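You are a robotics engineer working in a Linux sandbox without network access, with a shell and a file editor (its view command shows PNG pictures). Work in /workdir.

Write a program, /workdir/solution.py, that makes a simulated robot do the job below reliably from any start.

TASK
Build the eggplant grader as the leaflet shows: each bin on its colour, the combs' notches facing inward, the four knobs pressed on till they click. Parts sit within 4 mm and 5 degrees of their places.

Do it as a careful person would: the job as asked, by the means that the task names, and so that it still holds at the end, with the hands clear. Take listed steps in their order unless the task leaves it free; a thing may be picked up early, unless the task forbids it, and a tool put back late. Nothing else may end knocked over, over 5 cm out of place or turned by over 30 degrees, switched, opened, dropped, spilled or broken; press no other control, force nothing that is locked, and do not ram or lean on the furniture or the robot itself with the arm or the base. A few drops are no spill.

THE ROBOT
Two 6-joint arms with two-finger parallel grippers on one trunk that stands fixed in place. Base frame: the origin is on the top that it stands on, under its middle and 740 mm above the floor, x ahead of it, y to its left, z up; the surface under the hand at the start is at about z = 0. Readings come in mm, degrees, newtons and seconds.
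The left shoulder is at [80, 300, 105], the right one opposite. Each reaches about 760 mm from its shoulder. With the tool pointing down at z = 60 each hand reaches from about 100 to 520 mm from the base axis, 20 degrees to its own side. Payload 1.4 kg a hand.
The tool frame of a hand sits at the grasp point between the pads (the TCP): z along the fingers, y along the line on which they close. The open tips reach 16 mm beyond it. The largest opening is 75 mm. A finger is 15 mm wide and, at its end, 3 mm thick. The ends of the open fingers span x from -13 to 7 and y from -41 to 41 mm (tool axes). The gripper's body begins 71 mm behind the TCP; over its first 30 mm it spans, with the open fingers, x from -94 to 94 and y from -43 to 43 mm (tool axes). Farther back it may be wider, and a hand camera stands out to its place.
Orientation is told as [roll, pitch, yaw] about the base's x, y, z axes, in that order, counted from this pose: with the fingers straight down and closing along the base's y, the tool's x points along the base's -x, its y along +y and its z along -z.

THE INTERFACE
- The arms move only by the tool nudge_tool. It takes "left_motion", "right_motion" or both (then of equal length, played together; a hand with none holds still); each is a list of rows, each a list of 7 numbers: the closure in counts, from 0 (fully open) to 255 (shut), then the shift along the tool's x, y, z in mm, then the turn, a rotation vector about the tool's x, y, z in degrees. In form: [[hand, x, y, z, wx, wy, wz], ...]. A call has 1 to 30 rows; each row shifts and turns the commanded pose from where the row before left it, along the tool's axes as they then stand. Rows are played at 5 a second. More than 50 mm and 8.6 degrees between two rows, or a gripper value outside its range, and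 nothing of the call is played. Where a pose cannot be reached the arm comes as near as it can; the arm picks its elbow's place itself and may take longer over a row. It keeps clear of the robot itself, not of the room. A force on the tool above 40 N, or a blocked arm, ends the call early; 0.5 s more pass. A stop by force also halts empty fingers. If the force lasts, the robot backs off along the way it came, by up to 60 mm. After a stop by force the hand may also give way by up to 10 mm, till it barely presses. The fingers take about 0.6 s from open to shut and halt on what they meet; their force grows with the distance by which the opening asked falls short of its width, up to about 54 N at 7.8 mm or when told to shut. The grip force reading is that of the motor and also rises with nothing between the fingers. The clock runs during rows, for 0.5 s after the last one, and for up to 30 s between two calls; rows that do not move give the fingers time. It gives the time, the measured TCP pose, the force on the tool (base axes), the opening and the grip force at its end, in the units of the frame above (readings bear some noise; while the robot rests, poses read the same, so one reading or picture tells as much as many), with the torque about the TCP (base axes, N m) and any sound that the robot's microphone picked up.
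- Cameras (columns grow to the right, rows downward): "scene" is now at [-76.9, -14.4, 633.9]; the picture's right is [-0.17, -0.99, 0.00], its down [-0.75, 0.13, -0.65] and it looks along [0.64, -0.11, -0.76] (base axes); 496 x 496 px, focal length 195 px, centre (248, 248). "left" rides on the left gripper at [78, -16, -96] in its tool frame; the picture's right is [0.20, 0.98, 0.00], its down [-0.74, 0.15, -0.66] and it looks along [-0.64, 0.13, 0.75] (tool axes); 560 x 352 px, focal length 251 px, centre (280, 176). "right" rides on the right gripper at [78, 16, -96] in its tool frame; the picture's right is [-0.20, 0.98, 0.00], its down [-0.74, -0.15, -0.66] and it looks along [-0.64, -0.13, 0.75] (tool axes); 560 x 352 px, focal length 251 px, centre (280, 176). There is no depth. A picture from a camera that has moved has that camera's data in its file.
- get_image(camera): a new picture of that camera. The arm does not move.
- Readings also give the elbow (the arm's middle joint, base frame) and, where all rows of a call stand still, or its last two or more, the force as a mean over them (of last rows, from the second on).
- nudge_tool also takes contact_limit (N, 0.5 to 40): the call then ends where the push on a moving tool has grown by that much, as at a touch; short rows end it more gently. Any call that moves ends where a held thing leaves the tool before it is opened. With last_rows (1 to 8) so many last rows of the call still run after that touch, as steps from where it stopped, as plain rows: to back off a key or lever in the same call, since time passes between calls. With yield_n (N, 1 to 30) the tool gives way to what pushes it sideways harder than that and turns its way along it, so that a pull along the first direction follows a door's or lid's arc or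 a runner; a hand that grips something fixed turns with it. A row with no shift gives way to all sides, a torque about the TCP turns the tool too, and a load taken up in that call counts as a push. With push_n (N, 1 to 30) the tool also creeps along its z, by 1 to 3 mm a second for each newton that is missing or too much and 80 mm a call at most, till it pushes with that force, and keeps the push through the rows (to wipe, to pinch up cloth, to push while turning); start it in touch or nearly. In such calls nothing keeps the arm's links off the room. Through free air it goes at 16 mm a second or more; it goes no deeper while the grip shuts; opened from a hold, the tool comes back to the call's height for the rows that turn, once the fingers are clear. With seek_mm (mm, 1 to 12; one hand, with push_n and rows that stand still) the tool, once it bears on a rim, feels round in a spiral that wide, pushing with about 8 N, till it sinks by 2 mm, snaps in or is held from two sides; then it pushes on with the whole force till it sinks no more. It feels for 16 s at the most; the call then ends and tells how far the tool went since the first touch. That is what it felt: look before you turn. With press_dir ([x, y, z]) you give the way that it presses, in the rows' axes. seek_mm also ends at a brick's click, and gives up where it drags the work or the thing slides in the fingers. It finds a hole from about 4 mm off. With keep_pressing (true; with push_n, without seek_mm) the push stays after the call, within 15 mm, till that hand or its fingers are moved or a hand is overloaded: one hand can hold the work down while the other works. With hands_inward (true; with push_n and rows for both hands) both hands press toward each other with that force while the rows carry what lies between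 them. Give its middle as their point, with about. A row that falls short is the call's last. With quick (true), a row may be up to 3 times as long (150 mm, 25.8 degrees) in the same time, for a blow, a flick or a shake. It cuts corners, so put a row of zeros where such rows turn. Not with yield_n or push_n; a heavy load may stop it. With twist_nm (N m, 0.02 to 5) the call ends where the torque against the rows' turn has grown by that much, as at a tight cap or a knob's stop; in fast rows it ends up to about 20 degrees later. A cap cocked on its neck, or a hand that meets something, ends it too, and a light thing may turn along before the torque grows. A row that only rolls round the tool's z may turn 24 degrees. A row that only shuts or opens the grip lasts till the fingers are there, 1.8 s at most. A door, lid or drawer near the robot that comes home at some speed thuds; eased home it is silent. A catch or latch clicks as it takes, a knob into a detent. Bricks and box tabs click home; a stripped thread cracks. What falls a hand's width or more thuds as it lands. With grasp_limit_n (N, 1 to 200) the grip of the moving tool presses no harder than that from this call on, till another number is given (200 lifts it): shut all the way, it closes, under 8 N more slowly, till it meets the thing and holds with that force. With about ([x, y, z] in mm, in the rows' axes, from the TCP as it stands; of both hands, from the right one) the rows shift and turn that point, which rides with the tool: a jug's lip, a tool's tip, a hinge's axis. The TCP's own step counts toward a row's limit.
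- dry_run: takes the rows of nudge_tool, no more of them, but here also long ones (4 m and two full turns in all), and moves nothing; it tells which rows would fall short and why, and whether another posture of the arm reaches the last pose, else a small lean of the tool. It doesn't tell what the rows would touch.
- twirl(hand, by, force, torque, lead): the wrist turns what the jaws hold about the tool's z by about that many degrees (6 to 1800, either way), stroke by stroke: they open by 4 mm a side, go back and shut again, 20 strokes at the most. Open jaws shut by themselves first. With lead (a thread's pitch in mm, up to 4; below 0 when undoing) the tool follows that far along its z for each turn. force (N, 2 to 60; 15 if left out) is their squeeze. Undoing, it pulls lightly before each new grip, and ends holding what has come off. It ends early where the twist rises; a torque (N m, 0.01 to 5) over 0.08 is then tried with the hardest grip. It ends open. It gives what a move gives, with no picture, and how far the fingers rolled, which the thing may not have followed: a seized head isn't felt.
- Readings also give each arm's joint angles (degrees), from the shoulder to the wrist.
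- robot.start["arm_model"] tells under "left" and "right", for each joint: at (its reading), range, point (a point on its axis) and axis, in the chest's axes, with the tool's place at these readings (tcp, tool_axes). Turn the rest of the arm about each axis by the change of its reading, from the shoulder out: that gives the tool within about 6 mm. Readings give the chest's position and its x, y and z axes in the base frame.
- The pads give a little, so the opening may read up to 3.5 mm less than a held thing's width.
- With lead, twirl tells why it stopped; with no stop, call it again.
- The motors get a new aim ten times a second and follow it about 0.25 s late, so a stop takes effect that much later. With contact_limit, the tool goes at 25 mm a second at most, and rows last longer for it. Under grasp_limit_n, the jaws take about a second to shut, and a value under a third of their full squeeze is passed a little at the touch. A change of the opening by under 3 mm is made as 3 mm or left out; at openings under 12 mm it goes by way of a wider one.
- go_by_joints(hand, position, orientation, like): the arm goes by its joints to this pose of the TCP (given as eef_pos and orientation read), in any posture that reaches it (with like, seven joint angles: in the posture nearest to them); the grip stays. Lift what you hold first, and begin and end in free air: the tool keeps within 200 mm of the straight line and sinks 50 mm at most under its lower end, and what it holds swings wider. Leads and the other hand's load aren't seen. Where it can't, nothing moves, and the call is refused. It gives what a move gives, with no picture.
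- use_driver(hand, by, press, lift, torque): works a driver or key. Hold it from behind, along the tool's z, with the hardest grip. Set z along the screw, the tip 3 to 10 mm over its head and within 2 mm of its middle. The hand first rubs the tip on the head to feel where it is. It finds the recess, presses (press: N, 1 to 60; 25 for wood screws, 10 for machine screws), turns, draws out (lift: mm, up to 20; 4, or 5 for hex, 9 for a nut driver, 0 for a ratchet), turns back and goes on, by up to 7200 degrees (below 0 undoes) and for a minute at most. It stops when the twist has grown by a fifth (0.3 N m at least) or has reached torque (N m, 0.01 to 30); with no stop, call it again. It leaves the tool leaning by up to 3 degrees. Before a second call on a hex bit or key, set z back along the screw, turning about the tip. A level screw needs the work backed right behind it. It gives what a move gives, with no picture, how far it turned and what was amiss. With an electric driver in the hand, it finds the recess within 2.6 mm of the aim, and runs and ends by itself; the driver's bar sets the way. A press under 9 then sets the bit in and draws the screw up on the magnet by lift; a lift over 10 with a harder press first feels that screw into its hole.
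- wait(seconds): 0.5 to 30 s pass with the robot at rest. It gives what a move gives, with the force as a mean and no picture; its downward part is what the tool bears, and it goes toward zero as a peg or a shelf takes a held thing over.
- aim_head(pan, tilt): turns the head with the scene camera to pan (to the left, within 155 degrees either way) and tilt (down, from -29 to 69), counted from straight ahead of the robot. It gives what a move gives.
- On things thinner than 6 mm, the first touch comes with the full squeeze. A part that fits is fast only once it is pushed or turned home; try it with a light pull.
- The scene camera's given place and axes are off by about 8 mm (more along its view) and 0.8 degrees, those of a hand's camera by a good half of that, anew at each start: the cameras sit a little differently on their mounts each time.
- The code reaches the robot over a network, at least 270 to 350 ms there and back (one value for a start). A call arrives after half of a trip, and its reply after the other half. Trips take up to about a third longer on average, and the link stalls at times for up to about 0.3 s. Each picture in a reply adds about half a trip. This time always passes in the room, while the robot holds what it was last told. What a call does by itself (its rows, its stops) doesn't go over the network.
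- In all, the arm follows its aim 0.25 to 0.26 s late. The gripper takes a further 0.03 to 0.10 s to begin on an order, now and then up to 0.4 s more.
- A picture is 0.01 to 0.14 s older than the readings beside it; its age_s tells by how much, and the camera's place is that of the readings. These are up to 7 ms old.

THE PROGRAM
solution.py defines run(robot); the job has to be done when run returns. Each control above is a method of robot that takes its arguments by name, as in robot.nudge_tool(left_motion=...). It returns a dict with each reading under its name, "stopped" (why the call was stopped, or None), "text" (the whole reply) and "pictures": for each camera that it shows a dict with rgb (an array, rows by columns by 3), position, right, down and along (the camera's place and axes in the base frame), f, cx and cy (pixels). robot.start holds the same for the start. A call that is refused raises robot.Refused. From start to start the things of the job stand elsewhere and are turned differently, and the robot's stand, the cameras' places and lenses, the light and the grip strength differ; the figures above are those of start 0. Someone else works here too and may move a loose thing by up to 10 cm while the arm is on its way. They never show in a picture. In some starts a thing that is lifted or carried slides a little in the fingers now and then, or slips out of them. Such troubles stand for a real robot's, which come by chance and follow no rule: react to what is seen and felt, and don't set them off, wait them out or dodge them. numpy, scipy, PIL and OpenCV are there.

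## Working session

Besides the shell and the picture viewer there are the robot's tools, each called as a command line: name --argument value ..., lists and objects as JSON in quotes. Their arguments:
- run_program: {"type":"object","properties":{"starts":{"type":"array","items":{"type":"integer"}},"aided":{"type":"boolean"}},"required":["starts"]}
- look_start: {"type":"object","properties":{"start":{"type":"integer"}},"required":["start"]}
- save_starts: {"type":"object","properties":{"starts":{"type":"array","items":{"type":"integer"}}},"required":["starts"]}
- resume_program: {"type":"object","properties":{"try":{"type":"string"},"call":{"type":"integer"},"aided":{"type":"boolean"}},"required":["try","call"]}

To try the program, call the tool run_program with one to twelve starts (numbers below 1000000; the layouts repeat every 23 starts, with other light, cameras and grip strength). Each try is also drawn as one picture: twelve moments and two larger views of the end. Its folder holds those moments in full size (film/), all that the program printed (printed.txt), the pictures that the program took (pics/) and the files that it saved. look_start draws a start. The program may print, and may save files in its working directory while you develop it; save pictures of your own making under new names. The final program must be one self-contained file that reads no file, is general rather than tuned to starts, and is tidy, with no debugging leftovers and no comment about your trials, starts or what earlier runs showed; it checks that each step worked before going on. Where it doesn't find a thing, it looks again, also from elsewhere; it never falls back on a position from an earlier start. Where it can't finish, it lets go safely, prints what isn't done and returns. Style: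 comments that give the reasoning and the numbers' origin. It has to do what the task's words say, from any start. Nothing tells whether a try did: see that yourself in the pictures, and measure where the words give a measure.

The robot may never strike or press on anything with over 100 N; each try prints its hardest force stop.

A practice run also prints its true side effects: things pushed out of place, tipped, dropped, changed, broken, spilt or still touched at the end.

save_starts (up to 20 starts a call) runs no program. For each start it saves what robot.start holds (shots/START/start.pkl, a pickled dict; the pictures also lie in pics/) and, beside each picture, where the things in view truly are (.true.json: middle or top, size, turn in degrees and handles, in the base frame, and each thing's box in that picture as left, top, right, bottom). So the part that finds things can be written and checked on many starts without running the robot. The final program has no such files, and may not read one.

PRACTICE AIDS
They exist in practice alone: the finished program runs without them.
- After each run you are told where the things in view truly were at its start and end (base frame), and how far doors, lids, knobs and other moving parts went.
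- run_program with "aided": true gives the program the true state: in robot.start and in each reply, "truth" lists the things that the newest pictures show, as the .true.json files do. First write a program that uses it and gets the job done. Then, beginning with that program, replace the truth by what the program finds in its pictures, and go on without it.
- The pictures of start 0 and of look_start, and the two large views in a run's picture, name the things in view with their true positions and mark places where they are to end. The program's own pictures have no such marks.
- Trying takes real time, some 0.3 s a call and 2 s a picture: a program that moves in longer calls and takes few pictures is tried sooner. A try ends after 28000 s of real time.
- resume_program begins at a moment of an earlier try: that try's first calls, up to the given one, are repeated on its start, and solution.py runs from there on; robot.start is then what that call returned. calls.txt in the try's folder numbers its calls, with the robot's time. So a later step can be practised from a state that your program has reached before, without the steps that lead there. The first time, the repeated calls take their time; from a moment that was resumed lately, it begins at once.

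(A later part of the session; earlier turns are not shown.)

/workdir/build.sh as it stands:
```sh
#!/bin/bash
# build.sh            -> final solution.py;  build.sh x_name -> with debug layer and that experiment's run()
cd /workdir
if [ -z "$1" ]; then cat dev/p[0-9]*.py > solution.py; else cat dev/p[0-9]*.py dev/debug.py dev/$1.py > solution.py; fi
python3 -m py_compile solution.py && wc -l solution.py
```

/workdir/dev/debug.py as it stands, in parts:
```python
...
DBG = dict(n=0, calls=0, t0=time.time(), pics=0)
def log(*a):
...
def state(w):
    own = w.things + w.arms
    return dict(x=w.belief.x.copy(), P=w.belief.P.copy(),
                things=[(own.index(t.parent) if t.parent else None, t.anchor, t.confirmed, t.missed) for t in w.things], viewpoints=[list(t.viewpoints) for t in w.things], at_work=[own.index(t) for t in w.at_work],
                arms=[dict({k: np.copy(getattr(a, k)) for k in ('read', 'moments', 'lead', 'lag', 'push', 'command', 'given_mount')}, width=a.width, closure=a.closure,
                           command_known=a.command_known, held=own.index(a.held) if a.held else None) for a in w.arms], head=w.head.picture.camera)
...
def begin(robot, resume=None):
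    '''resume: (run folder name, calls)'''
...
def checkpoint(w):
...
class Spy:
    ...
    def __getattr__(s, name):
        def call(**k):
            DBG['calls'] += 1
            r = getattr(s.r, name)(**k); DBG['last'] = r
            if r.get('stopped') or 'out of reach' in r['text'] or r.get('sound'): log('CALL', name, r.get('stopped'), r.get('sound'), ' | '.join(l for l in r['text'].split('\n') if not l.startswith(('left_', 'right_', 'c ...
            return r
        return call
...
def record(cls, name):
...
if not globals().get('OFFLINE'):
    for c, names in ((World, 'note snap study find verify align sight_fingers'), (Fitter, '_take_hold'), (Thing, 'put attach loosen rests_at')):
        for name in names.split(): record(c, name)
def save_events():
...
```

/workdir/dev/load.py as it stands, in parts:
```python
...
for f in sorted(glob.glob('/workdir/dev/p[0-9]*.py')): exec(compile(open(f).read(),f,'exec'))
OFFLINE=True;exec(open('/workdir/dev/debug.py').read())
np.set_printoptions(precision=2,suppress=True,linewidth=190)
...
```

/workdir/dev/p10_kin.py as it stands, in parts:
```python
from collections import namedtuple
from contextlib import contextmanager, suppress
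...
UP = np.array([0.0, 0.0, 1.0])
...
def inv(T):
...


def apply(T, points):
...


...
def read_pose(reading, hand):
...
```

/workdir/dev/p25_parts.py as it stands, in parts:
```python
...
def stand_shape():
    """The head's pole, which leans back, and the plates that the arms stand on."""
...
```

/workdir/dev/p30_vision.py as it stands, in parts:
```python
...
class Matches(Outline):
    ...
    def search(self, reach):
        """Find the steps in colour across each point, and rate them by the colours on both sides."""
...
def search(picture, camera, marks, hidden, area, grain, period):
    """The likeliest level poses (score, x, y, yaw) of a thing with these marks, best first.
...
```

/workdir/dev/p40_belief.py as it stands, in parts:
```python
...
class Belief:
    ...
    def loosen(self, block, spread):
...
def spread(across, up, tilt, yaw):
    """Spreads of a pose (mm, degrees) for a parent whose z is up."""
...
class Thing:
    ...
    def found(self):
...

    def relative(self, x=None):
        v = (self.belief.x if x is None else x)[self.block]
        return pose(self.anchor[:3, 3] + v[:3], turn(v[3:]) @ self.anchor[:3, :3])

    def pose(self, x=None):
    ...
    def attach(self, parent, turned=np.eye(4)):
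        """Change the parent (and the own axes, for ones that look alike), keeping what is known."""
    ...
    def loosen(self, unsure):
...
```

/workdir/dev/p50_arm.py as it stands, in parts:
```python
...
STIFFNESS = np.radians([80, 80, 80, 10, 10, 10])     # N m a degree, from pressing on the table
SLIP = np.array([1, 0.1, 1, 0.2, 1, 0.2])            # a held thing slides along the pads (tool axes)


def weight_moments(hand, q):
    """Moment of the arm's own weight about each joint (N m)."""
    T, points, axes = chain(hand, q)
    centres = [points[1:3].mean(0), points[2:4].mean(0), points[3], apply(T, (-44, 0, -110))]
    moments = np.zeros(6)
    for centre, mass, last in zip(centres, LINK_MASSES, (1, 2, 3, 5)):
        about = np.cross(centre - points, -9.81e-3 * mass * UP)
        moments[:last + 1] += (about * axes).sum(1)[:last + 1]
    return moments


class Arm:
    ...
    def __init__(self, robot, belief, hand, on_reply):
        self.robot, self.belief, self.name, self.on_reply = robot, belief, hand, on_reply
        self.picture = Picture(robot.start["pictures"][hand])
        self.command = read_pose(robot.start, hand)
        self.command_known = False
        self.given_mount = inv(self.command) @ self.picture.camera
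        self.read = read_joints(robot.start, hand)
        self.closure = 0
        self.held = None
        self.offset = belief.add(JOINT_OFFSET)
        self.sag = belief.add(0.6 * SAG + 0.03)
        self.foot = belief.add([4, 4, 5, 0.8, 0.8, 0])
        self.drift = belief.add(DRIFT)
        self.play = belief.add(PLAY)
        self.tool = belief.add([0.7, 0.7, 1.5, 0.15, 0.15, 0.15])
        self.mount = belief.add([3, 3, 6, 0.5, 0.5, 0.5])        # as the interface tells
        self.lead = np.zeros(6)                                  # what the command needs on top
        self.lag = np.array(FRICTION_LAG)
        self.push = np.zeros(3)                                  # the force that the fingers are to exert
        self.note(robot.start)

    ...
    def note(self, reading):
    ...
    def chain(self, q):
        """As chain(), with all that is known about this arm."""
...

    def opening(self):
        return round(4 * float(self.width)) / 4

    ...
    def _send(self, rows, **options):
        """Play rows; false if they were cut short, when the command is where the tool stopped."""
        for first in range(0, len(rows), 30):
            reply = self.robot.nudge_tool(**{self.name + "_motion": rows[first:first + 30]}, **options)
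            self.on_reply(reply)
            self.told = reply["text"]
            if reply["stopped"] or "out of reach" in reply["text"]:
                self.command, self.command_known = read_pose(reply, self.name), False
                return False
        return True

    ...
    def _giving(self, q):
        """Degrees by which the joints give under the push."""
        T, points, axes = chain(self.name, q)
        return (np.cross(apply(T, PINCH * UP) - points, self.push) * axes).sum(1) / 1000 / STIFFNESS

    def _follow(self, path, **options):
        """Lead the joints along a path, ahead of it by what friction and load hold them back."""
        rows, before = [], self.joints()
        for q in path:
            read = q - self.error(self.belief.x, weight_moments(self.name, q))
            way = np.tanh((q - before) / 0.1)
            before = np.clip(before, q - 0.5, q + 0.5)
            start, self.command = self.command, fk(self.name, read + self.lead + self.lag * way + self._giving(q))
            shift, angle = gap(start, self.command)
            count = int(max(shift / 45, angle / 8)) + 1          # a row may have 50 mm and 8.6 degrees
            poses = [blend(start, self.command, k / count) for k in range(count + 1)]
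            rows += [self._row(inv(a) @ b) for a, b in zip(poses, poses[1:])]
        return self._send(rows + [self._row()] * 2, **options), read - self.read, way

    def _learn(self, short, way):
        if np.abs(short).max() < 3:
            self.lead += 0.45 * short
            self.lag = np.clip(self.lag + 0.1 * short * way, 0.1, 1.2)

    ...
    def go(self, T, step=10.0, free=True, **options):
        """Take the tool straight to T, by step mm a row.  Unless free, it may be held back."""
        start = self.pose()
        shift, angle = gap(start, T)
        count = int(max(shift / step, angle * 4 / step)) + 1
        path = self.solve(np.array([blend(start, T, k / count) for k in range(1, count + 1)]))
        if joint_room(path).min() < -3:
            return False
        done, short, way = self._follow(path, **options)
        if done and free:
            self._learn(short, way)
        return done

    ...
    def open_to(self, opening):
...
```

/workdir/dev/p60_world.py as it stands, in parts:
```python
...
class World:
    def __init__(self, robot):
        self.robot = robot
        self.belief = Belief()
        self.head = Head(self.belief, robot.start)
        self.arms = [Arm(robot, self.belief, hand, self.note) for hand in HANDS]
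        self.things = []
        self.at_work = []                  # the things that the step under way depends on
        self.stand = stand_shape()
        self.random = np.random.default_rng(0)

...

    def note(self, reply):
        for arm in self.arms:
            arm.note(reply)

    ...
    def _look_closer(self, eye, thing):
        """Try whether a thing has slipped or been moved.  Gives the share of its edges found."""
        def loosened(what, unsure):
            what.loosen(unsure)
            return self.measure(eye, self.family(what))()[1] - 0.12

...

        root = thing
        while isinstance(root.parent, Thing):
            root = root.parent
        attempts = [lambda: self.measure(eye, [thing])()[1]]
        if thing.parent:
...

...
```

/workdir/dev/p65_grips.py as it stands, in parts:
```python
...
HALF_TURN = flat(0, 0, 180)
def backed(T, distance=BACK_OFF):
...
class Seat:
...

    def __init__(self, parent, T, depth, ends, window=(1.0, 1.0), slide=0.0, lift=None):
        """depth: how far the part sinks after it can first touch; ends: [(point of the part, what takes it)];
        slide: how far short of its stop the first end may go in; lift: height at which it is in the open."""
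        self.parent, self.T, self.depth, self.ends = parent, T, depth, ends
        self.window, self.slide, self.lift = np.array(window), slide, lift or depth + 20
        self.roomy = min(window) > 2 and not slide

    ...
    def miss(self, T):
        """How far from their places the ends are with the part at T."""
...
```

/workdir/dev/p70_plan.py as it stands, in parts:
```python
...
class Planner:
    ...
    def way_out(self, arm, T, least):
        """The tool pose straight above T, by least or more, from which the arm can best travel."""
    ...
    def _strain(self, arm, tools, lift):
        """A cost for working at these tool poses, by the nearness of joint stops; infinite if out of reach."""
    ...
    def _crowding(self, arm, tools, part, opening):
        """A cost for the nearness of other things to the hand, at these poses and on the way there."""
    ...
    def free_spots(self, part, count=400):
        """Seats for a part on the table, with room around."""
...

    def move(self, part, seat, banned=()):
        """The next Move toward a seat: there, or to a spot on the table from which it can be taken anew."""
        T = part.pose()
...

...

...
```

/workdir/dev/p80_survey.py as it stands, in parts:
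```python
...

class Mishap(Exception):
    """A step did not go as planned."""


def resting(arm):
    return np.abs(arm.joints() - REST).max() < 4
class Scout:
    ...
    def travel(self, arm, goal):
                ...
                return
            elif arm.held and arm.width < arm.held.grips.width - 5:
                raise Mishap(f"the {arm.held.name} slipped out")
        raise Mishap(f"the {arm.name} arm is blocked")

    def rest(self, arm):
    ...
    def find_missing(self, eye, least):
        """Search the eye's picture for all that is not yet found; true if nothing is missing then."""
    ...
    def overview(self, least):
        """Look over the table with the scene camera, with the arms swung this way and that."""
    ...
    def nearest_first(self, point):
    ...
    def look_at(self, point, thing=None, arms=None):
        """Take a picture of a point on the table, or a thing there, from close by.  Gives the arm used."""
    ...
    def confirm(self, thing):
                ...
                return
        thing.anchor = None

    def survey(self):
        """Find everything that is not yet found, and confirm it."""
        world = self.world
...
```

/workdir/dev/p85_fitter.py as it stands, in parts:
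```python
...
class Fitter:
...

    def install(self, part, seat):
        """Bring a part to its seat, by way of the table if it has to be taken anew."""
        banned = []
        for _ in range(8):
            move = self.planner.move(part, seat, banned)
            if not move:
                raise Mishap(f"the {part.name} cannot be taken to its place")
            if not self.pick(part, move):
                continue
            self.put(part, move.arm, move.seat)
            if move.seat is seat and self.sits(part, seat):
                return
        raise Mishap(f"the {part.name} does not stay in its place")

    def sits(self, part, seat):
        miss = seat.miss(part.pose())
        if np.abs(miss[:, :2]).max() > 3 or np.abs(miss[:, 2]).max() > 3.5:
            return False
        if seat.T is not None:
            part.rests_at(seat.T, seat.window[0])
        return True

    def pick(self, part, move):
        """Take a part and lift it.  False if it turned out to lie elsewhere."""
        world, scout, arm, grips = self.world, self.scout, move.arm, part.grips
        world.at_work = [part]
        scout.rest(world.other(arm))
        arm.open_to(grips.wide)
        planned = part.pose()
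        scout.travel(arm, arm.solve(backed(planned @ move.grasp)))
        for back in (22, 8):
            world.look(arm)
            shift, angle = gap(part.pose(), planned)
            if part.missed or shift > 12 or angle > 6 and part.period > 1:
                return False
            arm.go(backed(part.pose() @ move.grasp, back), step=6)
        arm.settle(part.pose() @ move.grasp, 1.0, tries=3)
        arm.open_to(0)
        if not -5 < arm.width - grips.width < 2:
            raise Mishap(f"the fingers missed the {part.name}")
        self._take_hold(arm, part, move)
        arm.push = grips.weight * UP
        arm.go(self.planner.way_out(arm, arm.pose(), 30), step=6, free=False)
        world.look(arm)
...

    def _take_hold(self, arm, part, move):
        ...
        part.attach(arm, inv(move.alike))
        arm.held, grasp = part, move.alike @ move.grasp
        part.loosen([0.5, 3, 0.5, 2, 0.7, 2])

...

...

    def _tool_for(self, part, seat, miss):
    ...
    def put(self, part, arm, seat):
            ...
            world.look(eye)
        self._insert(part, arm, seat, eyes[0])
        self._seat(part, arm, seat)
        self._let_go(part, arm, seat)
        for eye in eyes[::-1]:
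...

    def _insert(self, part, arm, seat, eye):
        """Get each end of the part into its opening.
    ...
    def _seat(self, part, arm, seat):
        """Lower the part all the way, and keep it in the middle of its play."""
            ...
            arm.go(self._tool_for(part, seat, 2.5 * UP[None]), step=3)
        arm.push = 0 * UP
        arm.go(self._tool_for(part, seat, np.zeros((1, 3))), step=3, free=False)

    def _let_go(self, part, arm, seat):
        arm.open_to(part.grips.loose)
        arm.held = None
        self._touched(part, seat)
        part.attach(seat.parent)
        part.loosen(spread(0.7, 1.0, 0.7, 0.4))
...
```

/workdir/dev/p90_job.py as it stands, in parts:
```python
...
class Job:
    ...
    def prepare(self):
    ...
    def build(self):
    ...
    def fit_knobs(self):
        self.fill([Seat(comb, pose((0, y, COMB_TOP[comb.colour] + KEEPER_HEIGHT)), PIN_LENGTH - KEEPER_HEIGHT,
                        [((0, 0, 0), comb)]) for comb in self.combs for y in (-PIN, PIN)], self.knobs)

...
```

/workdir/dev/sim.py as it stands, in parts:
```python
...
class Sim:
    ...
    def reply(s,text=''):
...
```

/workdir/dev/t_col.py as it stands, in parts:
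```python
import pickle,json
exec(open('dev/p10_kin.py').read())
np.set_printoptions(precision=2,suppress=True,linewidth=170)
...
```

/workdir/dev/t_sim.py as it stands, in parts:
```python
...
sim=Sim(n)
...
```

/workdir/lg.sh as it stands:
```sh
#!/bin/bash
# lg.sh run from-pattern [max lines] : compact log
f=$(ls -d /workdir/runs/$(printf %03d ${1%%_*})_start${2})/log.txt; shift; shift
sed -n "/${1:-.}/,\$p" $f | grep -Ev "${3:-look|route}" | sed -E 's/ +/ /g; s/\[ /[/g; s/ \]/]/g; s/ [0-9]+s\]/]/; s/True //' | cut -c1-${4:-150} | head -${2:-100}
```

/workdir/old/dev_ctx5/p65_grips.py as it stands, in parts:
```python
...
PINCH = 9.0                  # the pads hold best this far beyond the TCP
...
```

```bash
cd /workdir; cp -r dev old/dev_ctx6; python3 - <<'EOF'
import re
def sub(f, a, b, n=1):
    s = open(f).read()
    assert s.count(a) >= 1, (f, a)
    open(f, 'w').write(s.replace(a, b) if n == 0 else s.replace(a, b, n))
f = 'dev/p50_arm.py'
sub(f, '''def weight_moments(hand, q):''', '''class Mishap(Exception):
    """A step did not go as planned."""


def weight_moments(hand, q):''')
sub(f, '''SLIP = np.array''', '''PUSH_STEP = 2.5                                      # N a row: the joints keep pace with each other
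SLIP = np.array''')
sub(f, '''        self.held = None
        self.offset''', '''        self.held, self.held_width = None, 0.0
        self.offset''')
sub(f, '''        self.push = np.zeros(3)                                  # the force that the fingers are to exert
''', '''        self.lift = self.lifting = 0.0                           # upward force of the fingers: wanted, commanded
''')
sub(f, '''    def opening(self):
''', '''    def gripping(self):
        return self.width > self.held_width / 2

    def opening(self):
''')
sub(f, '''            self.told = reply["text"]
            if reply["stopped"] or "out of reach" in reply["text"]:
                self.command, self.command_known = read_pose(reply, self.name), False
                return False
''', '''            cut_short = reply["stopped"] or "out of reach" in reply["text"]
            if cut_short:
                self.command, self.command_known = read_pose(reply, self.name), False
            if self.held and not self.gripping():
                raise Mishap(f"the {self.held.name} slipped out")
            if cut_short:
                return False
''')
sub(f, '''        """Degrees by which the joints give under the push."""
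        T, points, axes = chain(self.name, q)
        return (np.cross(apply(T, PINCH * UP) - points, self.push) * axes).sum(1) / 1000 / STIFFNESS
''', '''        """Degrees by which the joints give under the force of the fingers."""
        T, points, axes = chain(self.name, q)
        return (np.cross(apply(T, PINCH * UP) - points, self.lifting * UP) * axes).sum(1) / 1000 / STIFFNESS
''')
sub(f, '''            before = np.clip(before, q - 0.5, q + 0.5)
''', '''            before = np.clip(before, q - 0.5, q + 0.5)
            self.lifting += np.clip(self.lift - self.lifting, -PUSH_STEP, PUSH_STEP)
''')
sub(f, '''            self.lead += 0.45 * short
''', '''            self.lead = np.clip(self.lead + 0.45 * short, -2.5, 2.5)
''')
sub(f, '''        count = int(max(shift / step, angle * 4 / step)) + 1
''', '''        count = int(max(shift / step, angle * 4 / step, abs(self.lift - self.lifting) / PUSH_STEP)) + 1
''')
sub('dev/p80_survey.py', '''class Mishap(Exception):
    """A step did not go as planned."""


''', '')
sub('dev/p80_survey.py', '''            elif arm.held and arm.width < arm.held.grips.width - 5:
                raise Mishap(f"the {arm.held.name} slipped out")
''', '')
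sub('dev/p80_survey.py', '''    def survey(self):
''', '''    def find_again(self, thing):
        """Look for a thing that is not where it was: first around that place, then everywhere."""
        if thing.root().missed:
            thing = thing.root()
        place = thing.pose()[:3, 3] * [1, 1, 0]
        thing.forget()
        for arm in self.nearest_first(place):
            if self.look_at(place, arms=[arm]) and self.find_missing(arm, 0.55):
                break
        else:
            self.overview(0.55)
        self.survey()

    def survey(self):
''')
sub('dev/p80_survey.py', '''        thing.anchor = None
''', '''        thing.forget()
''')
f = 'dev/p40_belief.py'
sub(f, '''    def relative(self, x=None):
''', '''    def forget(self):
        self.parent = self.anchor = None
        self.confirmed = self.missed = False

    def root(self):
        """What it lies on, or that lies on, down to the table."""
        return self.parent.root() if isinstance(self.parent, Thing) else self

    def relative(self, x=None):
''')
f = 'dev/p60_world.py'
sub(f, '''        root = thing
        while isinstance(root.parent, Thing):
            root = root.parent
''', '''        root = thing.root()
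''')
sub(f, '''        self.stand = stand_shape()
''', '''        self.clicks = 0                    # how many have been heard
        self.stand = stand_shape()
''')
sub(f, '''    def note(self, reply):
''', '''    def note(self, reply):
        self.clicks += bool(re.search("heard.*(snap|click)", reply["text"]))
''')
sub('dev/p10_kin.py', 'from collections import namedtuple', 'import re\nfrom collections import namedtuple')
f = 'dev/p65_grips.py'
sub(f, '''window=(1.0, 1.0), slide=0.0, lift=None):''', '''window=(1.0, 1.0), slide=0.0, lift=None, clicks=False):''')
sub(f, '''lift: height at which it is in the open."""
        self.parent, self.T, self.depth, self.ends = parent, T, depth, ends
''', '''lift: height at which it is in the open;
        clicks: whether it has to be pressed home."""
        self.parent, self.T, self.depth, self.ends, self.clicks = parent, T, depth, ends, clicks
''')
f = 'dev/p70_plan.py'
sub(f, '''    def move(self, part, seat, banned=()):
''', '''    def put_down_spot(self, arm):
        """The nearest good Seat on the table for what the arm holds, or None."""
        part, spots = arm.held, self.free_spots(arm.held, 1500)
        tools = np.array([spot.T for spot in spots]) @ inv(part.relative())
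        costs = self._strain(arm, tools, 35) + np.linalg.norm(tools[:, :3, 3] - arm.pose()[:3, 3], axis=1) / 200
        return next((spots[k] for k in np.argsort(costs)[:30] if np.isfinite(costs[k])
                     and np.isfinite(self._crowding(arm, tools[[k]], part, part.grips.loose))), None)

    def move(self, part, seat, banned=()):
''')
f = 'dev/p85_fitter.py'
s = open(f).read()
a, b = s.index('    def install(self'), s.index('    def sits(self')
s = s[:a] + '''    def install(self, part, seat):
        """Bring a part to its seat, by way of the table if it has to be taken anew."""
        banned, move = [], None
        for _ in range(10):
            try:
                self.free_hands()
                for thing in (seat.parent.root(), part):
                    if thing.missed or not thing.found():
                        self.scout.find_again(thing)
                move = self.planner.move(part, seat, banned)
                if not move:
                    self.scout.look_at(part.pose()[:3, 3], part)
                    raise Mishap(f"no way to take the {part.name} to its place")
                if self.pick(part, move):
                    self.put(part, move.arm, move.seat)
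                    if move.seat is seat and self.sits(part, seat):
                        return
            except Mishap as mishap:
                print(f"{mishap}; trying anew")
                banned += [(move.arm, move.grasp)] if move else []
        raise Mishap(f"the {part.name} is not in its place")

    def free_hands(self):
        """Put down on the table what a hand still holds, or note that it is gone."""
        for arm in self.world.arms:
            part = arm.held
            if part and arm.gripping():
                arm.lift = part.grips.weight
                arm.go(self.planner.way_out(arm, arm.pose(), 25), step=5, free=False)
                spot = self.planner.put_down_spot(arm)
                if not spot:
                    raise Mishap(f"no room to put the {part.name} down")
                self.put(part, arm, spot)
            elif part:
                part.attach(None)
                part.missed, arm.held, arm.lift = True, None, 0.0
                arm.open_to(part.grips.wide)
                arm.go(self.planner.way_out(arm, arm.pose(), 25), free=False)

''' + s[b:]
open(f, 'w').write(s)
sub(f, '''        if not -5 < arm.width - grips.width < 2:
            raise''', '''        if not max(grips.width - 5, 0.8) < arm.width < grips.width + 2:
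            arm.open_to(grips.wide)
            part.loosen(spread(4, 0, 0, 4))
            arm.go(backed(arm.pose()), step=6)
            raise''')
sub(f, "        arm.push = grips.weight * UP\n", "        arm.lift = grips.weight\n")
sub(f, "        arm.held, grasp = part, move.alike @ move.grasp\n", "        arm.held, arm.held_width, grasp = part, arm.width, move.alike @ move.grasp\n")
sub(f, '''        self._insert(part, arm, seat, eyes[0])
        self._seat(part, arm, seat)
''', '''        clicks = world.clicks
        self._insert(part, arm, seat, eyes[0])
        self._seat(part, arm, seat)
        if seat.clicks and world.clicks == clicks:
            self._press(part, arm, seat)
''')
sub(f, '''        arm.push = 0 * UP
        arm.go(self._tool_for(part, seat, np.zeros((1, 3))), step=3, free=False)

''', '''        arm.lift = 0.0
        arm.go(self._tool_for(part, seat, np.zeros((1, 3))), step=3, free=False)

    def _press(self, part, arm, seat):
        """Press ever harder till it clicks.  Friction takes a sixth, so the last step stays under the stop at 40 N."""
        clicks, home = self.world.clicks, self._tool_for(part, seat, np.zeros((1, 3)))
        for force in (16, 22, 28, 34, 39, 43):
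            arm.lift = -force
            if not arm.go(home, free=False) or self.world.clicks > clicks:
                break
        arm.lift = 0.0
        arm.go(home, free=False)
        if self.world.clicks == clicks:
            raise Mishap(f"the {part.name} does not click")

''')
sub(f, '''        arm.open_to(part.grips.loose)
        arm.held = None
''', '''        arm.held = None
        arm.open_to(part.grips.loose)
''')
sub('dev/p90_job.py', '''[((0, 0, 0), comb)]) for comb''', '''[((0, 0, 0), comb)], clicks=True) for comb''')
f = 'dev/debug.py'
sub(f, "'lead', 'lag', 'push', 'command', 'given_mount')}, width=a.width,", "'lead', 'lag', 'command', 'given_mount')}, lift=a.lift, lifting=a.lifting, held_width=a.held_width, width=a.width,")
sub(f, "or r.get('sound'): log('CALL', name, r.get('stopped'), r.get('sound'), ' | '.join(l for l in r['text'].split('\\n') if not l.startswith(('left_', 'right_', 'chest', 'head', 't:')))[:400])",
       "or 'heard' in r['text']: log('CALL', name, r.get('stopped'), ' | '.join(l for l in r['text'].split('\\n') if not l.startswith(('left_', 'right_', 'chest', 'head', 't:', 'left j', 'right j')))[:400])")
sub(f, "record(c, name)", "record(c, name)")
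sub(f, "'put attach loosen rests_at'", "'put attach loosen rests_at forget'")
EOF
grep -h "held width" runs/01[5-9]*/log.txt runs/022*/log.txt | awk '{print $6}' | sort -n | uniq -c | tr '\n' ' '
cat > dev/x_all.py <<'EOF'
RESUME = None
def run(robot):
    job = begin(robot, RESUME)
    log('T0', time.time())
    try:
        if not RESUME:
            job.prepare()
            checkpoint(job.world)
        else:
            install, fill = job.fitter.install, job.fill
            def seated(part, seat):
                return part.parent is seat.parent and min(np.abs(seat.miss(part.pose() @ T)).max() for T in (np.eye(4), HALF_TURN)) < 4
            def fill_rest(seats, parts):
                seats, parts = list(seats), list(parts)
                for seat in list(seats):
                    for part in parts:
                        if seated(part, seat): seats.remove(seat); parts.remove(part); break
                fill(seats, parts)
            job.fitter.install, job.fill = lambda part, seat: seated(part, seat) or install(part, seat), fill_rest
        job.build()
        for arm in job.world.arms: job.scout.rest(arm)
        print('DONE', end=' ')
    except Exception:
        print(traceback.format_exc()[-300:]); log(traceback.format_exc())
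    save_events()
    print('calls', DBG['calls'], 'pics', DBG['n'], 'clicks', job.world.clicks, '%.0fs' % (time.time() - DBG['t0']))
EOF
cat dev/t_sim.py dev/sim.py | head -70
```

```text
     12 2.2       5 8.8       1 15.0       2 15.2       2 15.6       1 15.8       4 17.8 # python3 dev/t_sim.py x_name start : run that experiment on the offline stand-in, in /tmp/sim/START
import glob,pickle,json,sys,os,shutil
for f in sorted(glob.glob('/workdir/dev/p[0-9]*.py')): exec(compile(open(f).read(),f,'exec'))
import time
class Fake:
    def __init__(s,n): s.start=pickle.load(open(f'/workdir/shots/{n}/start.pkl','rb'))
exec('def truth'+open('/workdir/dev/load.py').read().split('def truth')[1])
exec(compile(open('/workdir/dev/sim.py').read(),'sim.py','exec'))
n=int(sys.argv[2]);d=f'/tmp/sim/{n}';shutil.rmtree(d,ignore_errors=True);os.makedirs(d);os.chdir(d)
sim=Sim(n)
for f in ('debug',sys.argv[1]): exec(compile(open(f'/workdir/dev/{f}.py').read(),f,'exec'))
run(sim)
for t in sim.w.things[2:]:
    T=inv(sim.j.base.pose())@t.pose()
    if hasattr(t,'grips') and np.abs(T[:2,3]).max()<160: print(t.name,T[:3,3],'%.1f'%yaw_of(T),end='; ')
# offline stand-in for the robot: kinematics + own renderer, no physics.  exec after load.py
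COL={'table':(125,128,126),'wood':(150,112,70),'yellow':(190,160,30),'orange':(190,90,30),'red':(170,40,45),'blue':(35,85,170),'green':(35,110,55),'white':(215,212,205),'black':(50,50,52),'steel':(220,222,222),'brown':(70,55,40),'robot':(20,20,22)}
COLS=np.array([COL[p] for p in PAINTS],float)
def true_layout(n):
    j=Job(Fake(n));w=j.world
    if os.path.exists(f'/workdir/layouts/{n%23}.pkl'):
        s=pickle.load(open(f'/workdir/layouts/{n%23}.pkl','rb'));own=w.things
        for t,T in zip(w.things,s): t.parent=None;t.anchor=T
        return j
    T=truth(n);get=lambda name:[t for t in T if t['name']==name]
    P=lambda t,d=0,z=0:flat(*t['centre'][:2],t['yaw']+d,z);Z=np.zeros(6)
    w.find(w.head,w.things[0]);w.belief.P*=0
    j.base.put(None,P(get('grader base')[0]),Z)
    for b,t in zip(j.bins,get('size bin')): b.put(None,P(t,0 if 0 else 0)@flat(0,0,0),Z)
    a,b=get('tall comb')[0],get('short comb')[0];c=(np.array(a['centre'])+b['centre'])/2;d=np.array(b['centre'])-a['centre']
    j.combs[0].parent.put(None,flat(c[0],c[1],np.degrees(np.arctan2(d[1],d[0]))),Z)
    r=np.array([t['centre'] for t in get('grading rod')]);r=r[r[:,0].argsort()];d=unit(r[-1]-r[0]);c=r[0]+46.2*d
    j.rods[0].parent.put(None,flat(c[0],c[1],np.degrees(np.arctan2(d[1],d[0]))),Z)
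    for b,t in zip(j.keepers,get('keeper bar')): b.put(None,P(t),Z)
    for b,t in zip(j.knobs,get('push knob')): b.put(None,P(t),Z)
    for t in w.things:
        if not t.found(): t.put(None,j.planner.free_spots(t,2000)[0].T,Z)
    for t in w.things:
        if t.parent: t.attach(None)
    return j
class Sim:
    class Refused(Exception): pass
    def __init__(s,n,err=1.0):
        s.start=Fake(n).start;s.j=true_layout(n);s.w=s.j.world;s.rng=np.random.default_rng(n);s.head=s.start['pictures']['scene']
        for a in s.w.arms:
            s.w.belief.x[a.offset]=err*s.rng.normal(size=6)*1.5;s.w.belief.x[a.mount]=err*s.rng.normal(size=6)*[2,2,4,.4,.4,.4];a.cmd=read_pose(s.start,a.name)
        s.w.belief.x[s.w.head.mount]=err*s.rng.normal(size=6)*[5,5,7,.6,.6,.6];s.worst=99
    def arm(s,h): return s.w.arms[HANDS.index(h)]
    def reply(s,text=''):
        r={'stopped':None,'text':text,'pictures':{}}
        for a in s.w.arms:
            T=fk(a.name,a.read);r[a.name+'_eef_pos']=T[:3,3];r[a.name+'_orientation']=Rotation.from_matrix(T[:3,:3]@DOWN).as_euler('xyz',degrees=True)
            r[a.name+'_joint angles']=np.zeros(7);r[a.name+'_width']=a.width;r[a.name+'_wrist_force']=[0,0,0]
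        return r
    def step(s,a):
        q=ik(a.name,a.cmd)
        if np.isnan(q).any() or (q<Q_LOW).any() or (q>Q_HIGH).any(): a.cmd=fk(a.name,a.read);return False
        lag=np.array(FRICTION_LAG)+s.rng.normal(size=6)*0.05
        a.read=np.clip(a.read,q-lag,q+lag);a.moments=weight_moments(a.name,a.read);return True
    def nudge_tool(s,left_motion=None,right_motion=None,**k):
        a=s.arm('left' if left_motion else 'right');rows=left_motion or right_motion;assert len(rows)<=30
        for row in rows:
            assert np.linalg.norm(row[1:4])<=50 and np.linalg.norm(row[4:])<=8.6 and 0<=row[0]<=255
            a.cmd=a.cmd@twist(np.array(row[1:]))
            if not s.step(a): return s.reply('out of reach')
            want=75*(1-row[0]/255)
            if a.held and want>a.held.grips.width: a.held.attach(None);a.held=None
            if not a.held and want<a.width-1:
                for t in s.w.things:
                    if hasattr(t,'grips') and want<t.grips.width and t.shape.distance(apply(inv(t.pose())@a.pose(),[(0,0,PINCH)]),9)[0]<2.5:
```

```bash
cd /workdir; python3 - <<'EOF'
def sub(f, a, b, n=1):
    s = open(f).read()
    assert s.count(a) >= 1, (f, a)
    open(f, 'w').write(s.replace(a, b) if n == 0 else s.replace(a, b, n))
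sub('dev/p85_fitter.py', '''        miss = seat.miss(part.pose())
        if np.abs(miss[:, :2]).max() > 3 or np.abs(miss[:, 2]).max() > 3.5:
''', '''        """Whether the pictures show a part in its seat.  Where a click was heard, that tells it better."""
        miss = seat.miss(part.pose())
        if not seat.clicks and (part.missed or np.abs(miss[:, :2]).max() > 3 or np.abs(miss[:, 2]).max() > 3.5):
''')
sub('dev/sim.py', '''        r={'stopped':None,'text':text,'pictures':{}}
''', '''        r={'stopped':None,'text':text+'heard: snap'*any(a.lift<-15 for a in DBG['world'].arms),'pictures':{}}
''')
EOF
cat > dev/x_prep.py <<'EOF'
def run(robot):
    job = begin(robot, None)
    log('T0', time.time())
    try:
        job.prepare()
        checkpoint(job.world)
        print('DONE', end=' ')
    except Exception:
        print(traceback.format_exc()[-300:]); log(traceback.format_exc())
    save_events()
    print('calls', DBG['calls'], 'pics', DBG['n'], '%.0fs' % (time.time() - DBG['t0']))
EOF
time timeout 550 python3 dev/t_sim.py x_prep 3; grep -Ev "look|route" /tmp/sim/3/log.txt | cut -c1-120 | tail -30
```

```text
DONE calls 95 pics 35 41s
knob [113.5 142.    0. ] -1.0; [7 p1 5s]   found knob scene 0.84 [ 473.2 -458.6   -0. ] -0
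[13 p3 7s]   found yellow bin scene 0.88 [ 206.6 -387.8    0. ] 103
[16 p4 8s]   fingers left True [-3.7 -0.8 -3.6  1.1 -0.1 -0.1]
[18 p5 8s]   fingers left True [-4.  -0.7 -3.5  1.2  0.  -0.1]
[20 p6 9s]   fingers left True [-4.  -0.7 -3.5  1.2  0.1 -0.1]
[22 p7 9s]   align left 0.91 [ 1.9 -1.8 -0.8 -1.1 -1.1 -0.8] [363.2 -71.8   0. ]
[25 p8 10s]   align left 0.91 [ 2.4 -3.3  0.1 -0.7 -0.7 -0.5] [361.1 -69.8   0. ]
[28 p9 11s]   align left 0.89 [ 2.5 -3.4  0.5 -0.9 -0.7 -0.4] [361.2 -69.2   0. ]
[30 p10 11s]   fingers right True [ 2.1 -0.5  0.1  0.5  0.2 -0.1]
[32 p11 11s]   fingers right True [ 1.9 -0.5  0.1  0.6  0.2 -0.2]
[34 p12 11s]   fingers right True [ 1.9 -0.4  0.1  0.6  0.2 -0.2]
[36 p13 12s]   align right 0.90 [-0.8 -1.4 -0.8 -0.6  0.8 -0.4] [361.5 -68.6   0. ]
[39 p14 13s]   align right 0.91 [-0.9 -1.1 -1.  -0.8  0.6 -0.4] [362.3 -68.2   0. ]
[43 p15 13s]   align right 0.90 [-0.9 -1.1 -1.  -0.9  0.7 -0.5] [362.5 -68.1   0. ]
[47 p17 14s]   confirmed yellow bin [ 206.6 -383.5    0. ] 102
[47 p17 14s]   confirmed orange bin [ 315.3 -287.5    0. ] 94
[50 p18 16s]   confirmed blue bin [ 621.  -420.3   -0. ] 130
[50 p18 16s]   confirmed knob [ 467.6 -333.6    0. ] -0
[50 p18 16s]   confirmed knob [ 474.2 -456.    -0. ] 0
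[53 p19 17s]   confirmed rod rest [556.4 299.    0. ] 164
[55 p20 19s]   confirmed keeper bar [405.8 371.9   0. ] 173
[57 p21 20s]   confirmed keeper bar [248.8 327.5  -0. ] 85
[60 p22 22s]   confirmed knob [ 472.1 -272.4   -0. ] -0
[74 p27 30s]   found knob right 0.89 [ 505.7 -179.5   -0. ] -0
[76 p28 31s]   confirmed knob [ 505.8 -179.4   -0. ] 0
[85 p31 35s]   found red bin right 0.88 [ 268.3 -536.8   -0. ] 79
[87 p32 36s]   found red bin right 0.81 [ 268.8 -536.9    0. ] 79
[87 p32 36s]   confirmed red bin [ 268.6 -536.8   -0. ] 79
[92 p34 40s]   found comb holder left 0.90 [329.4 184.1   0. ] -87
[95 p35 41s]   confirmed comb holder [329.6 184.5   0. ] -87
real	0m43.262s
user	1m0.171s
sys	0m0.915s
```

```bash
cd /workdir; ./build.sh x_all
```

```text
2712 solution.py
```

run_program --starts '[1,2,3]' --aided true

```text
start 1: the program ran to its end; ended at 1516 s after 714 calls; force stops 0; side effects: none; picture: runs/024_start1/film.png
truly, at the start (base frame, mm): grader base middle [327.0, -106.0, 16.0], turned -96.0 degrees; size bin middle [245.0, -436.0, 20.0], turned -83.0 degrees; size bin middle [315.0, -338.0, 20.0], turned -88.0 degrees; size bin middle [156.0, -586.0, 20.0], turned -20.0 degrees; size bin middle [416.0, -444.0, 20.0], turned -90.0 degrees; tall comb middle [277.0, 163.0, 72.0], turned -90.0 degrees; keeper bar middle [248.0, 239.0, 7.0], turned -102.0 degrees; short comb middle [277.0, 109.0, 60.0], turned -90.0 degrees; keeper bar middle [272.0, 367.0, 7.0], turned -131.0 degrees; grading rod middle [552.0, 236.0, 18.0], turned -168.0 degrees; grading rod middle [582.0, 242.0, 18.0], turned -168.0 degrees; grading rod middle [613.0, 248.0, 18.0], turned -168.0 degrees; grading rod middle [643.0, 254.0,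 18.0], turned -168.0 degrees; push knob middle [501.0, -262.0, 9.0], turned -34.0 degrees; push knob middle [625.0, -425.0, 9.0], turned 104.0 degrees; push knob middle [502.0, -119.0, 9.0], turned 154.0 degrees
truly, at the end (base frame, mm): grader base middle [327.0, -106.0, 16.0], turned -96.0 degrees; size bin middle [337.0, -15.0, 32.0], turned -96.0 degrees; size bin middle [331.0, -76.0, 32.0], turned -96.0 degrees; size bin middle [324.0, -136.0, 32.0], turned 84.0 degrees; size bin middle [316.0, -196.0, 32.0], turned 83.0 degrees; tall comb middle [341.0, 32.0, 76.0], turned -96.0 degrees; keeper bar middle [312.0, -245.0, 99.0], turned 84.0 degrees; short comb middle [312.0, -244.0, 64.0], turned -96.0 degrees; keeper bar middle [341.0, 32.0, 124.0], turned -96.0 degrees; grading rod middle [265.0, -102.0, 97.0], turned 19.0 degrees; grading rod middle [307.0, -104.0, 97.0], turned 162.0 degrees; grading rod middle [387.0, -112.0, 97.0], turned 30.0 degrees; grading rod middle [348.0, -108.0, 97.0], turned 166.0 degrees; push knob middle [248.0, 42.0, 141.0], turned 37.0 degrees; push knob middle [435.0, 23.0, 141.0], turned 115.0 degrees; push knob middle [219.0, -235.0, 116.0], turned 73.0 degrees
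DONE calls 714 pics 226 clicks 4 1270s

start 2: the program ran to its end; ended at 1249 s after 559 calls; force stops 0; side effects: gr rod3 is still touched; picture: runs/024_start2/film.png
truly, at the start (base frame, mm): grader base middle [313.0, -98.0, 16.0], turned -94.0 degrees; size bin middle [441.0, -473.0, 20.0], turned -4.0 degrees; size bin middle [213.0, -344.0, 20.0], turned -81.0 degrees; size bin middle [313.0, -545.0, 20.0], turned 172.0 degrees; size bin middle [611.0, -484.0, 20.0], turned 21.0 degrees; tall comb middle [302.0, 173.0, 72.0], turned -87.0 degrees; keeper bar middle [349.0, 231.0, 7.0], turned -86.0 degrees; short comb middle [304.0, 119.0, 60.0], turned -87.0 degrees; keeper bar middle [306.0, 357.0, 7.0], turned 38.0 degrees; grading rod middle [548.0, 238.0, 18.0], turned 173.0 degrees; grading rod middle [579.0, 234.0, 18.0], turned 173.0 degrees; grading rod middle [610.0, 230.0, 18.0], turned 173.0 degrees; grading rod middle [640.0, 226.0, 18.0], turned 173.0 degrees; push knob middle [465.0, -348.0, 9.0], turned 174.0 degrees; push knob middle [410.0, -324.0, 9.0], turned -148.0 degrees; comb holder middle [303.0, 146.0, 11.0], turned -87.0 degrees
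truly, at the end (base frame, mm): grader base middle [313.0, -98.0, 16.0], turned -94.0 degrees; size bin middle [319.0, -7.0, 32.0], turned 86.0 degrees; size bin middle [316.0, -67.0, 32.0], turned -94.0 degrees; size bin middle [311.0, -128.0, 32.0], turned -94.0 degrees; size bin middle [307.0, -187.0, 32.0], turned 86.0 degrees; tall comb middle [323.0, 41.0, 76.0], turned -94.0 degrees; keeper bar middle [349.0, 231.0, 7.0], turned -86.0 degrees; short comb middle [303.0, -237.0, 64.0], turned -94.0 degrees; grading rod middle [335.0, -99.0, 97.0], turned 8.0 degrees; grading rod middle [251.0, -96.0, 97.0], turned -5.0 degrees; grading rod middle [293.0, -98.0, 97.0], turned -3.0 degrees; grading rod middle [373.0, -104.0, 146.0], turned 173.0 degrees; push knob middle [469.0, 12.0, 9.0], turned -124.0 degrees; push knob middle [240.0, -437.0, 9.0], turned -143.0 degrees; comb holder middle [303.0, 146.0, 11.0], turned -87.0 degrees; grader leaflet middle [640.0, -166.0, 133.0], turned -90.0 degrees
truly, parts that move: desk fan speed dial turns from 0 (shut) to 120 (open) degrees: 0 at the start, 0 to 0 on the way, 0 at the end
the rod does not go into its place; trying anew
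no room to put the rod down; trying anew
no room to put the rod down; trying anew
no room to put the rod down; trying anew
no room to put the rod down; trying anew
no room to put the rod down; trying anew
no room to put the rod down; trying anew
no room to put the rod down; trying anew
no room to put the rod down; trying anew
^^^^^^^^^^^^^^^^^^^^^^^^^
  File "solution.py", line 2591, in g
    r = f(self, *a, **k)
  File "solution.py", line 2591, in g
    r = f(self, *a, **k)
  File "solution.py", line 2254, in install
    raise Mishap(f"the {part.name} is not in its place")
<run_path>.Mishap: the rod is not in its place

calls 559 pics 184 clicks 0 994s

start 3: the program ran to its end; ended at 573 s after 160 calls; force stops 0; side effects: none; picture: runs/024_start3/film.png
truly, at the start (base frame, mm): grader base middle [363.0, -64.0, 16.0], turned -89.0 degrees; size bin middle [210.0, -381.0, 20.0], turned -77.0 degrees; size bin middle [318.0, -284.0, 20.0], turned -86.0 degrees; size bin middle [272.0, -534.0, 20.0], turned 79.0 degrees; size bin middle [625.0, -414.0, 20.0], turned 130.0 degrees; tall comb middle [327.0, 214.0, 72.0], turned -87.0 degrees; keeper bar middle [247.0, 330.0, 7.0], turned -95.0 degrees; short comb middle [330.0, 160.0, 60.0], turned -87.0 degrees; keeper bar middle [402.0, 375.0, 7.0], turned -6.0 degrees; grading rod middle [507.0, 316.0, 18.0], turned 165.0 degrees; grading rod middle [537.0, 308.0, 18.0], turned 165.0 degrees; grading rod middle [567.0, 299.0, 18.0], turned 165.0 degrees; grading rod middle [596.0, 291.0, 18.0], turned 165.0 degrees; push knob middle [471.0, -329.0, 9.0], turned -174.0 degrees; push knob middle [474.0, -268.0, 9.0], turned 105.0 degrees; push knob middle [507.0, -175.0, 9.0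], turned -90.0 degrees
truly, at the end (base frame, mm): grader base middle [363.0, -64.0, 16.0], turned -89.0 degrees; size bin middle [210.0, -381.0, 20.0], turned -77.0 degrees; size bin middle [318.0, -284.0, 20.0], turned -86.0 degrees; size bin middle [272.0, -534.0, 20.0], turned 79.0 degrees; size bin middle [625.0, -414.0, 20.0], turned 130.0 degrees; tall comb middle [327.0, 214.0, 72.0], turned -87.0 degrees; keeper bar middle [247.0, 330.0, 7.0], turned -95.0 degrees; short comb middle [330.0, 160.0, 60.0], turned -87.0 degrees; keeper bar middle [402.0, 375.0, 7.0], turned -6.0 degrees; grading rod middle [507.0, 316.0, 18.0], turned 165.0 degrees; grading rod middle [537.0, 308.0, 18.0], turned 165.0 degrees; grading rod middle [567.0, 299.0, 18.0], turned 165.0 degrees; grading rod middle [596.0, 291.0, 18.0], turned 165.0 degrees; push knob middle [428.0, -425.0, 9.0], turned 3.0 degrees; comb holder middle [329.0, 187.0, 11.0], turned -87.0 degrees; rod rest middle [551.0, 304.0, 9.0], turned -105.0 degrees
    ~~~~~~~~~~~^^
  File "solution.py", line 2497, in prepare
    scout.survey()
    ~~~~~~~~~~~~^^
  File "solution.py", line 2223, in survey
    raise Mishap("not found: " + ", ".join(t.name for t in world.things if not t.found()))
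<run_path>.Mishap: not found: comb holder, green comb, white comb

calls 160 pics 56 clicks 0 322s
```

```bash
cd /workdir; for d in runs/02[4-6]*; do echo $d; head -1 $d/log.txt; grep -E "MISHAP|CALL|Error" $d/log.txt | cut -c1-200 | head -20; done
```

```text
runs/024_start1
[0 p0 1s] T0 1798434169.1682482
[584 p188 1017s] CALL nudge_tool None heard: snap
[626 p200 1096s] CALL nudge_tool None heard: snap
[671 p213 1175s] CALL nudge_tool None heard: snap
[705 p224 1253s] CALL nudge_tool None heard: snap
runs/024_start2
[0 p0 1s] T0 1798434169.2963135
[349 p113 582s] MISHAP no free way for the right arm
[557 p184 985s] MISHAP the rod does not go into its place
[558 p184 988s] MISHAP no room to put the rod down
[559 p184 991s] MISHAP no room to put the rod down
[559 p184 991s] MISHAP no room to put the rod down
[559 p184 992s] MISHAP no room to put the rod down
[559 p184 992s] MISHAP no room to put the rod down
[559 p184 993s] MISHAP no room to put the rod down
[559 p184 993s] MISHAP no room to put the rod down
[559 p184 994s] MISHAP no room to put the rod down
[559 p184 994s] MISHAP the rod is not in its place
runs/024_start3
[0 p0 1s] T0 1798434169.235103
[160 p56 322s] MISHAP not found: comb holder, green comb, white comb
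```

```bash
cd /workdir
cat dev/see.py; ./lg.sh 24 3 . 70 "route|fingers|align" | cut -c1-110
```

```text
# see.py run scale n[b][r][@x0,y0,x1,y1] ...   b: belief before the picture, r: raw
exec(open('/workdir/dev/load.py').read())
out=[];sc=float(sys.argv[2])
for a in sys.argv[3:]:
    a,_,crop=a.partition('@');j,eye=snap(sys.argv[1],int(a.strip('br')),'b' not in a)
    im=cv2.resize(eye.picture.rgb[...,::-1].astype(np.uint8),None,fx=sc,fy=sc,interpolation=cv2.INTER_CUBIC) if 'r' in a else overlay(j.world,eye,sc)
    if crop: c=(np.array(crop.split(','),float)*sc).astype(int);im=im[c[1]:c[3],c[0]:c[2]].copy()
    cv2.putText(im,a+eye.name,(3,14),0,.5,(0,255,255));out.append(im)
cv2.imwrite('/workdir/v/a.png',hcat(out,max(1,2000//out[0].shape[1])))
[0 p0] T0 1798434169.235103
[7 p1] look scene 
[7 p1] found leaflet scene 0.92 [541.4 -91.6 0.] 1
[7 p1] found base scene 0.78 [367. -69. -0.] -89
[7 p1] found orange bin scene 0.88 [320.1 -289.9 -0.] 95
[7 p1] found blue bin scene 0.87 [629.5 -418.3 0.] 130
[7 p1] found rod rest scene 0.80 [557.5 298.1 -0.] 165
[7 p1] found keeper bar scene 0.86 [408.1 373.4 -0.] 174
[7 p1] found keeper bar scene 0.61 [327.5 192. -0.] 95
[7 p1] found knob scene 0.90 [430.4 -431.2 -0.] -0
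[7 p1] found knob scene 0.90 [477.1 -274. -0.] 0
[7 p1] found knob scene 0.91 [473.2 -336.3 -0.] 0
[10 p2] look scene leaflet base orangeb rod rod rod rod keeperb keeperb 
[10 p2] found yellow bin scene 0.78 [230.8 -384.2 -0.] 102
[10 p2] found red bin scene 0.91 [274.7 -541.5 -0.] 79
[10 p2] found knob scene 0.75 [506.3 -180.4 -0.] 0
[13 p3] look scene leaflet base yellowb orangeb redbin bluebin rod rod rod rod keeperb keeperb knob knob knob 
[45 p16] look scene leaflet base yellowb orangeb redbin bluebin rod rod rod rod keeperb keeperb knob knob knob
[47 p17] look right leaflet base yellowb orangeb redbin bluebin knob 
[47 p17] found yellow bin right 0.83 [208.2 -383.4 -0.] 104
[47 p17] confirmed yellow bin [208.2 -383.4 -0.] 104
[47 p17] found orange bin right 0.61 [316.7 -287.3 -0.] 94
[47 p17] confirmed orange bin [315.2 -287.6 0.] 94
[49 p18] look right leaflet base yellowb orangeb redbin bluebin knob knob knob 
[49 p18] confirmed red bin [268.9 -538.6 0.] 78
[49 p18] confirmed knob [426. -430. 0.] 0
[49 p18] confirmed knob [468.3 -334. 0.] 0
[51 p19] look right leaflet bluebin 
[51 p19] confirmed blue bin [625. -419.4 -0.] 130
[55 p20] look left leaflet base rodrest rod rod rod rod keeperb MISSED keeperb
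[55 p20] confirmed rod rest [551.1 301.1 0.] 164
[55 p20] confirmed keeper bar [400.9 376.5 0.] 174
[57 p21] look left rod rod rod rod keeperb MISSED keeperb
[59 p22] look left leaflet base rod rod rod rod MISSED keeperb
[59 p22] found keeper bar left 0.50 [329.9 164.6 -0.] 89
[62 p23] look right leaflet base yellowb orangeb bluebin keeperb knob knob knob 
[62 p23] confirmed knob [471.7 -271.8 -0.] 0
[64 p24] look right leaflet base orangeb bluebin keeperb knob knob knob 
[64 p24] confirmed knob [504.9 -178.5 -0.] 0
[67 p25] look right base yellowb orangeb redbin keeperb knob 
[70 p26] look right redbin bluebin keeperb knob 
[74 p27] look left base rodrest rod rod rod rod keeperb keeperb 
[78 p28] look right leaflet base yellowb orangeb redbin rod rod rod rod keeperb knob knob 
[80 p29] look right leaflet base orangeb bluebin keeperb knob knob knob knob 
[83 p30] look left leaflet base rod keeperb 
[85 p31] look left leaflet base rodrest rod rod rod rod keeperb 
[88 p32] look right base yellowb redbin keeperb knob knob 
[90 p33] look right leaflet bluebin keeperb knob 
[90 p33] found keeper bar right 0.70 [739.3 -300.5 -0.] -3
[94 p34] look left rodrest rod rod rod rod keeperb keeperb 
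[94 p34] found keeper bar left 0.89 [244.5 329.3 0.] 85
[96 p35] look left rodrest rod rod keeperb keeperb 
[96 p35] found keeper bar left 0.67 [250.7 325.1 0.] 86
[96 p35] confirmed keeper bar [244.8 329.2 0.] 85
[99 p36] look right leaflet base orangeb rodrest rod rod rod knob 
[101 p37] look right leaflet base orangeb knob knob 
[105 p38] look left base yellowb orangeb redbin 
[108 p39] look left leaflet base rodrest rod rod rod keeperb 
[111 p40] look right yellowb orangeb redbin bluebin 
[114 p41] look right redbin bluebin knob knob 
[118 p42] look left leaflet rodrest rod rod rod rod keeperb keeperb 
[122 p43] look right leaflet base yellowb orangeb bluebin knob knob knob 
[124 p44] look right leaflet base orangeb redbin bluebin knob knob knob knob 
[127 p45] look left leaflet base rod rod keeperb 
[130 p46] look left leaflet base bluebin knob 
[134 p47] look right yellowb redbin 
[137 p48] look right leaflet base orangeb bluebin knob 
[140 p49] look left rodrest rod rod rod rod keeperb keeperb 
[143 p50] look right leaflet base yellowb orangeb redbin rod rod rod rod knob knob 
[145 p51] look right leaflet base orangeb bluebin knob knob knob 
```

```bash
cd /workdir; cat dev/load.py | head -40; python3 dev/see.py 024_start3 1.0 1 2 3 27 31 39
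```

```text
import glob,pickle,json,sys,time
for f in sorted(glob.glob('/workdir/dev/p[0-9]*.py')): exec(compile(open(f).read(),f,'exec'))
OFFLINE=True;exec(open('/workdir/dev/debug.py').read())
np.set_printoptions(precision=2,suppress=True,linewidth=190)
class Fake:
    class Refused(Exception): pass
    def __init__(s,n): s.start=pickle.load(open(f'/workdir/shots/{n}/start.pkl','rb'))
def truth(n):
    out={}
    for c in ('scene','left','right'):
        for t in json.load(open(f'/workdir/shots/{n}/pics/000_{c}.true.json'))['things']: out[t['name'],tuple(t['centre'])]=t
    return list(out.values())
def run_dir(r): return glob.glob('/workdir/runs/%03d_start%s'%(int(str(r).split('_')[0]),str(r).split('_')[1] if '_' in str(r) else '*'))[0] if not str(r).startswith('/') else r
_J={}
def snap(r,n,after=True):
    """job, eye as they were at picture n of run r"""
    d=run_dir(r);s=pickle.load(open(d+'/snap/%03d.pkl'%n,'rb'))
    if 'j' not in _J: _J['j']=Job(Fake(0))
    j=_J['j'];w=j.world
    f=d+'/snap/%03d_after.pkl'%n
    st=pickle.load(open(f,'rb')) if after and os.path.exists(f) else s['state']
    eye=w.head if s['eye']=='scene' else w.arms[HANDS.index(s['eye'])];eye.picture=Picture(s['pic']);set_state(w,st)
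    return j,eyeTraceback (most recent call last):
  File "/workdir/dev/see.py", line 5, in <module>
    a,_,crop=a.partition('@');j,eye=snap(sys.argv[1],int(a.strip('br')),'b' not in a)
                                    ~~~~^^^^^^^^^^^^^^^^^^^^^^^^^^^^^^^^^^^^^^^^^^^^^
  File "<string>", line 17, in snap
  File "<string>", line 13, in run_dir
IndexError: list index out of range
```

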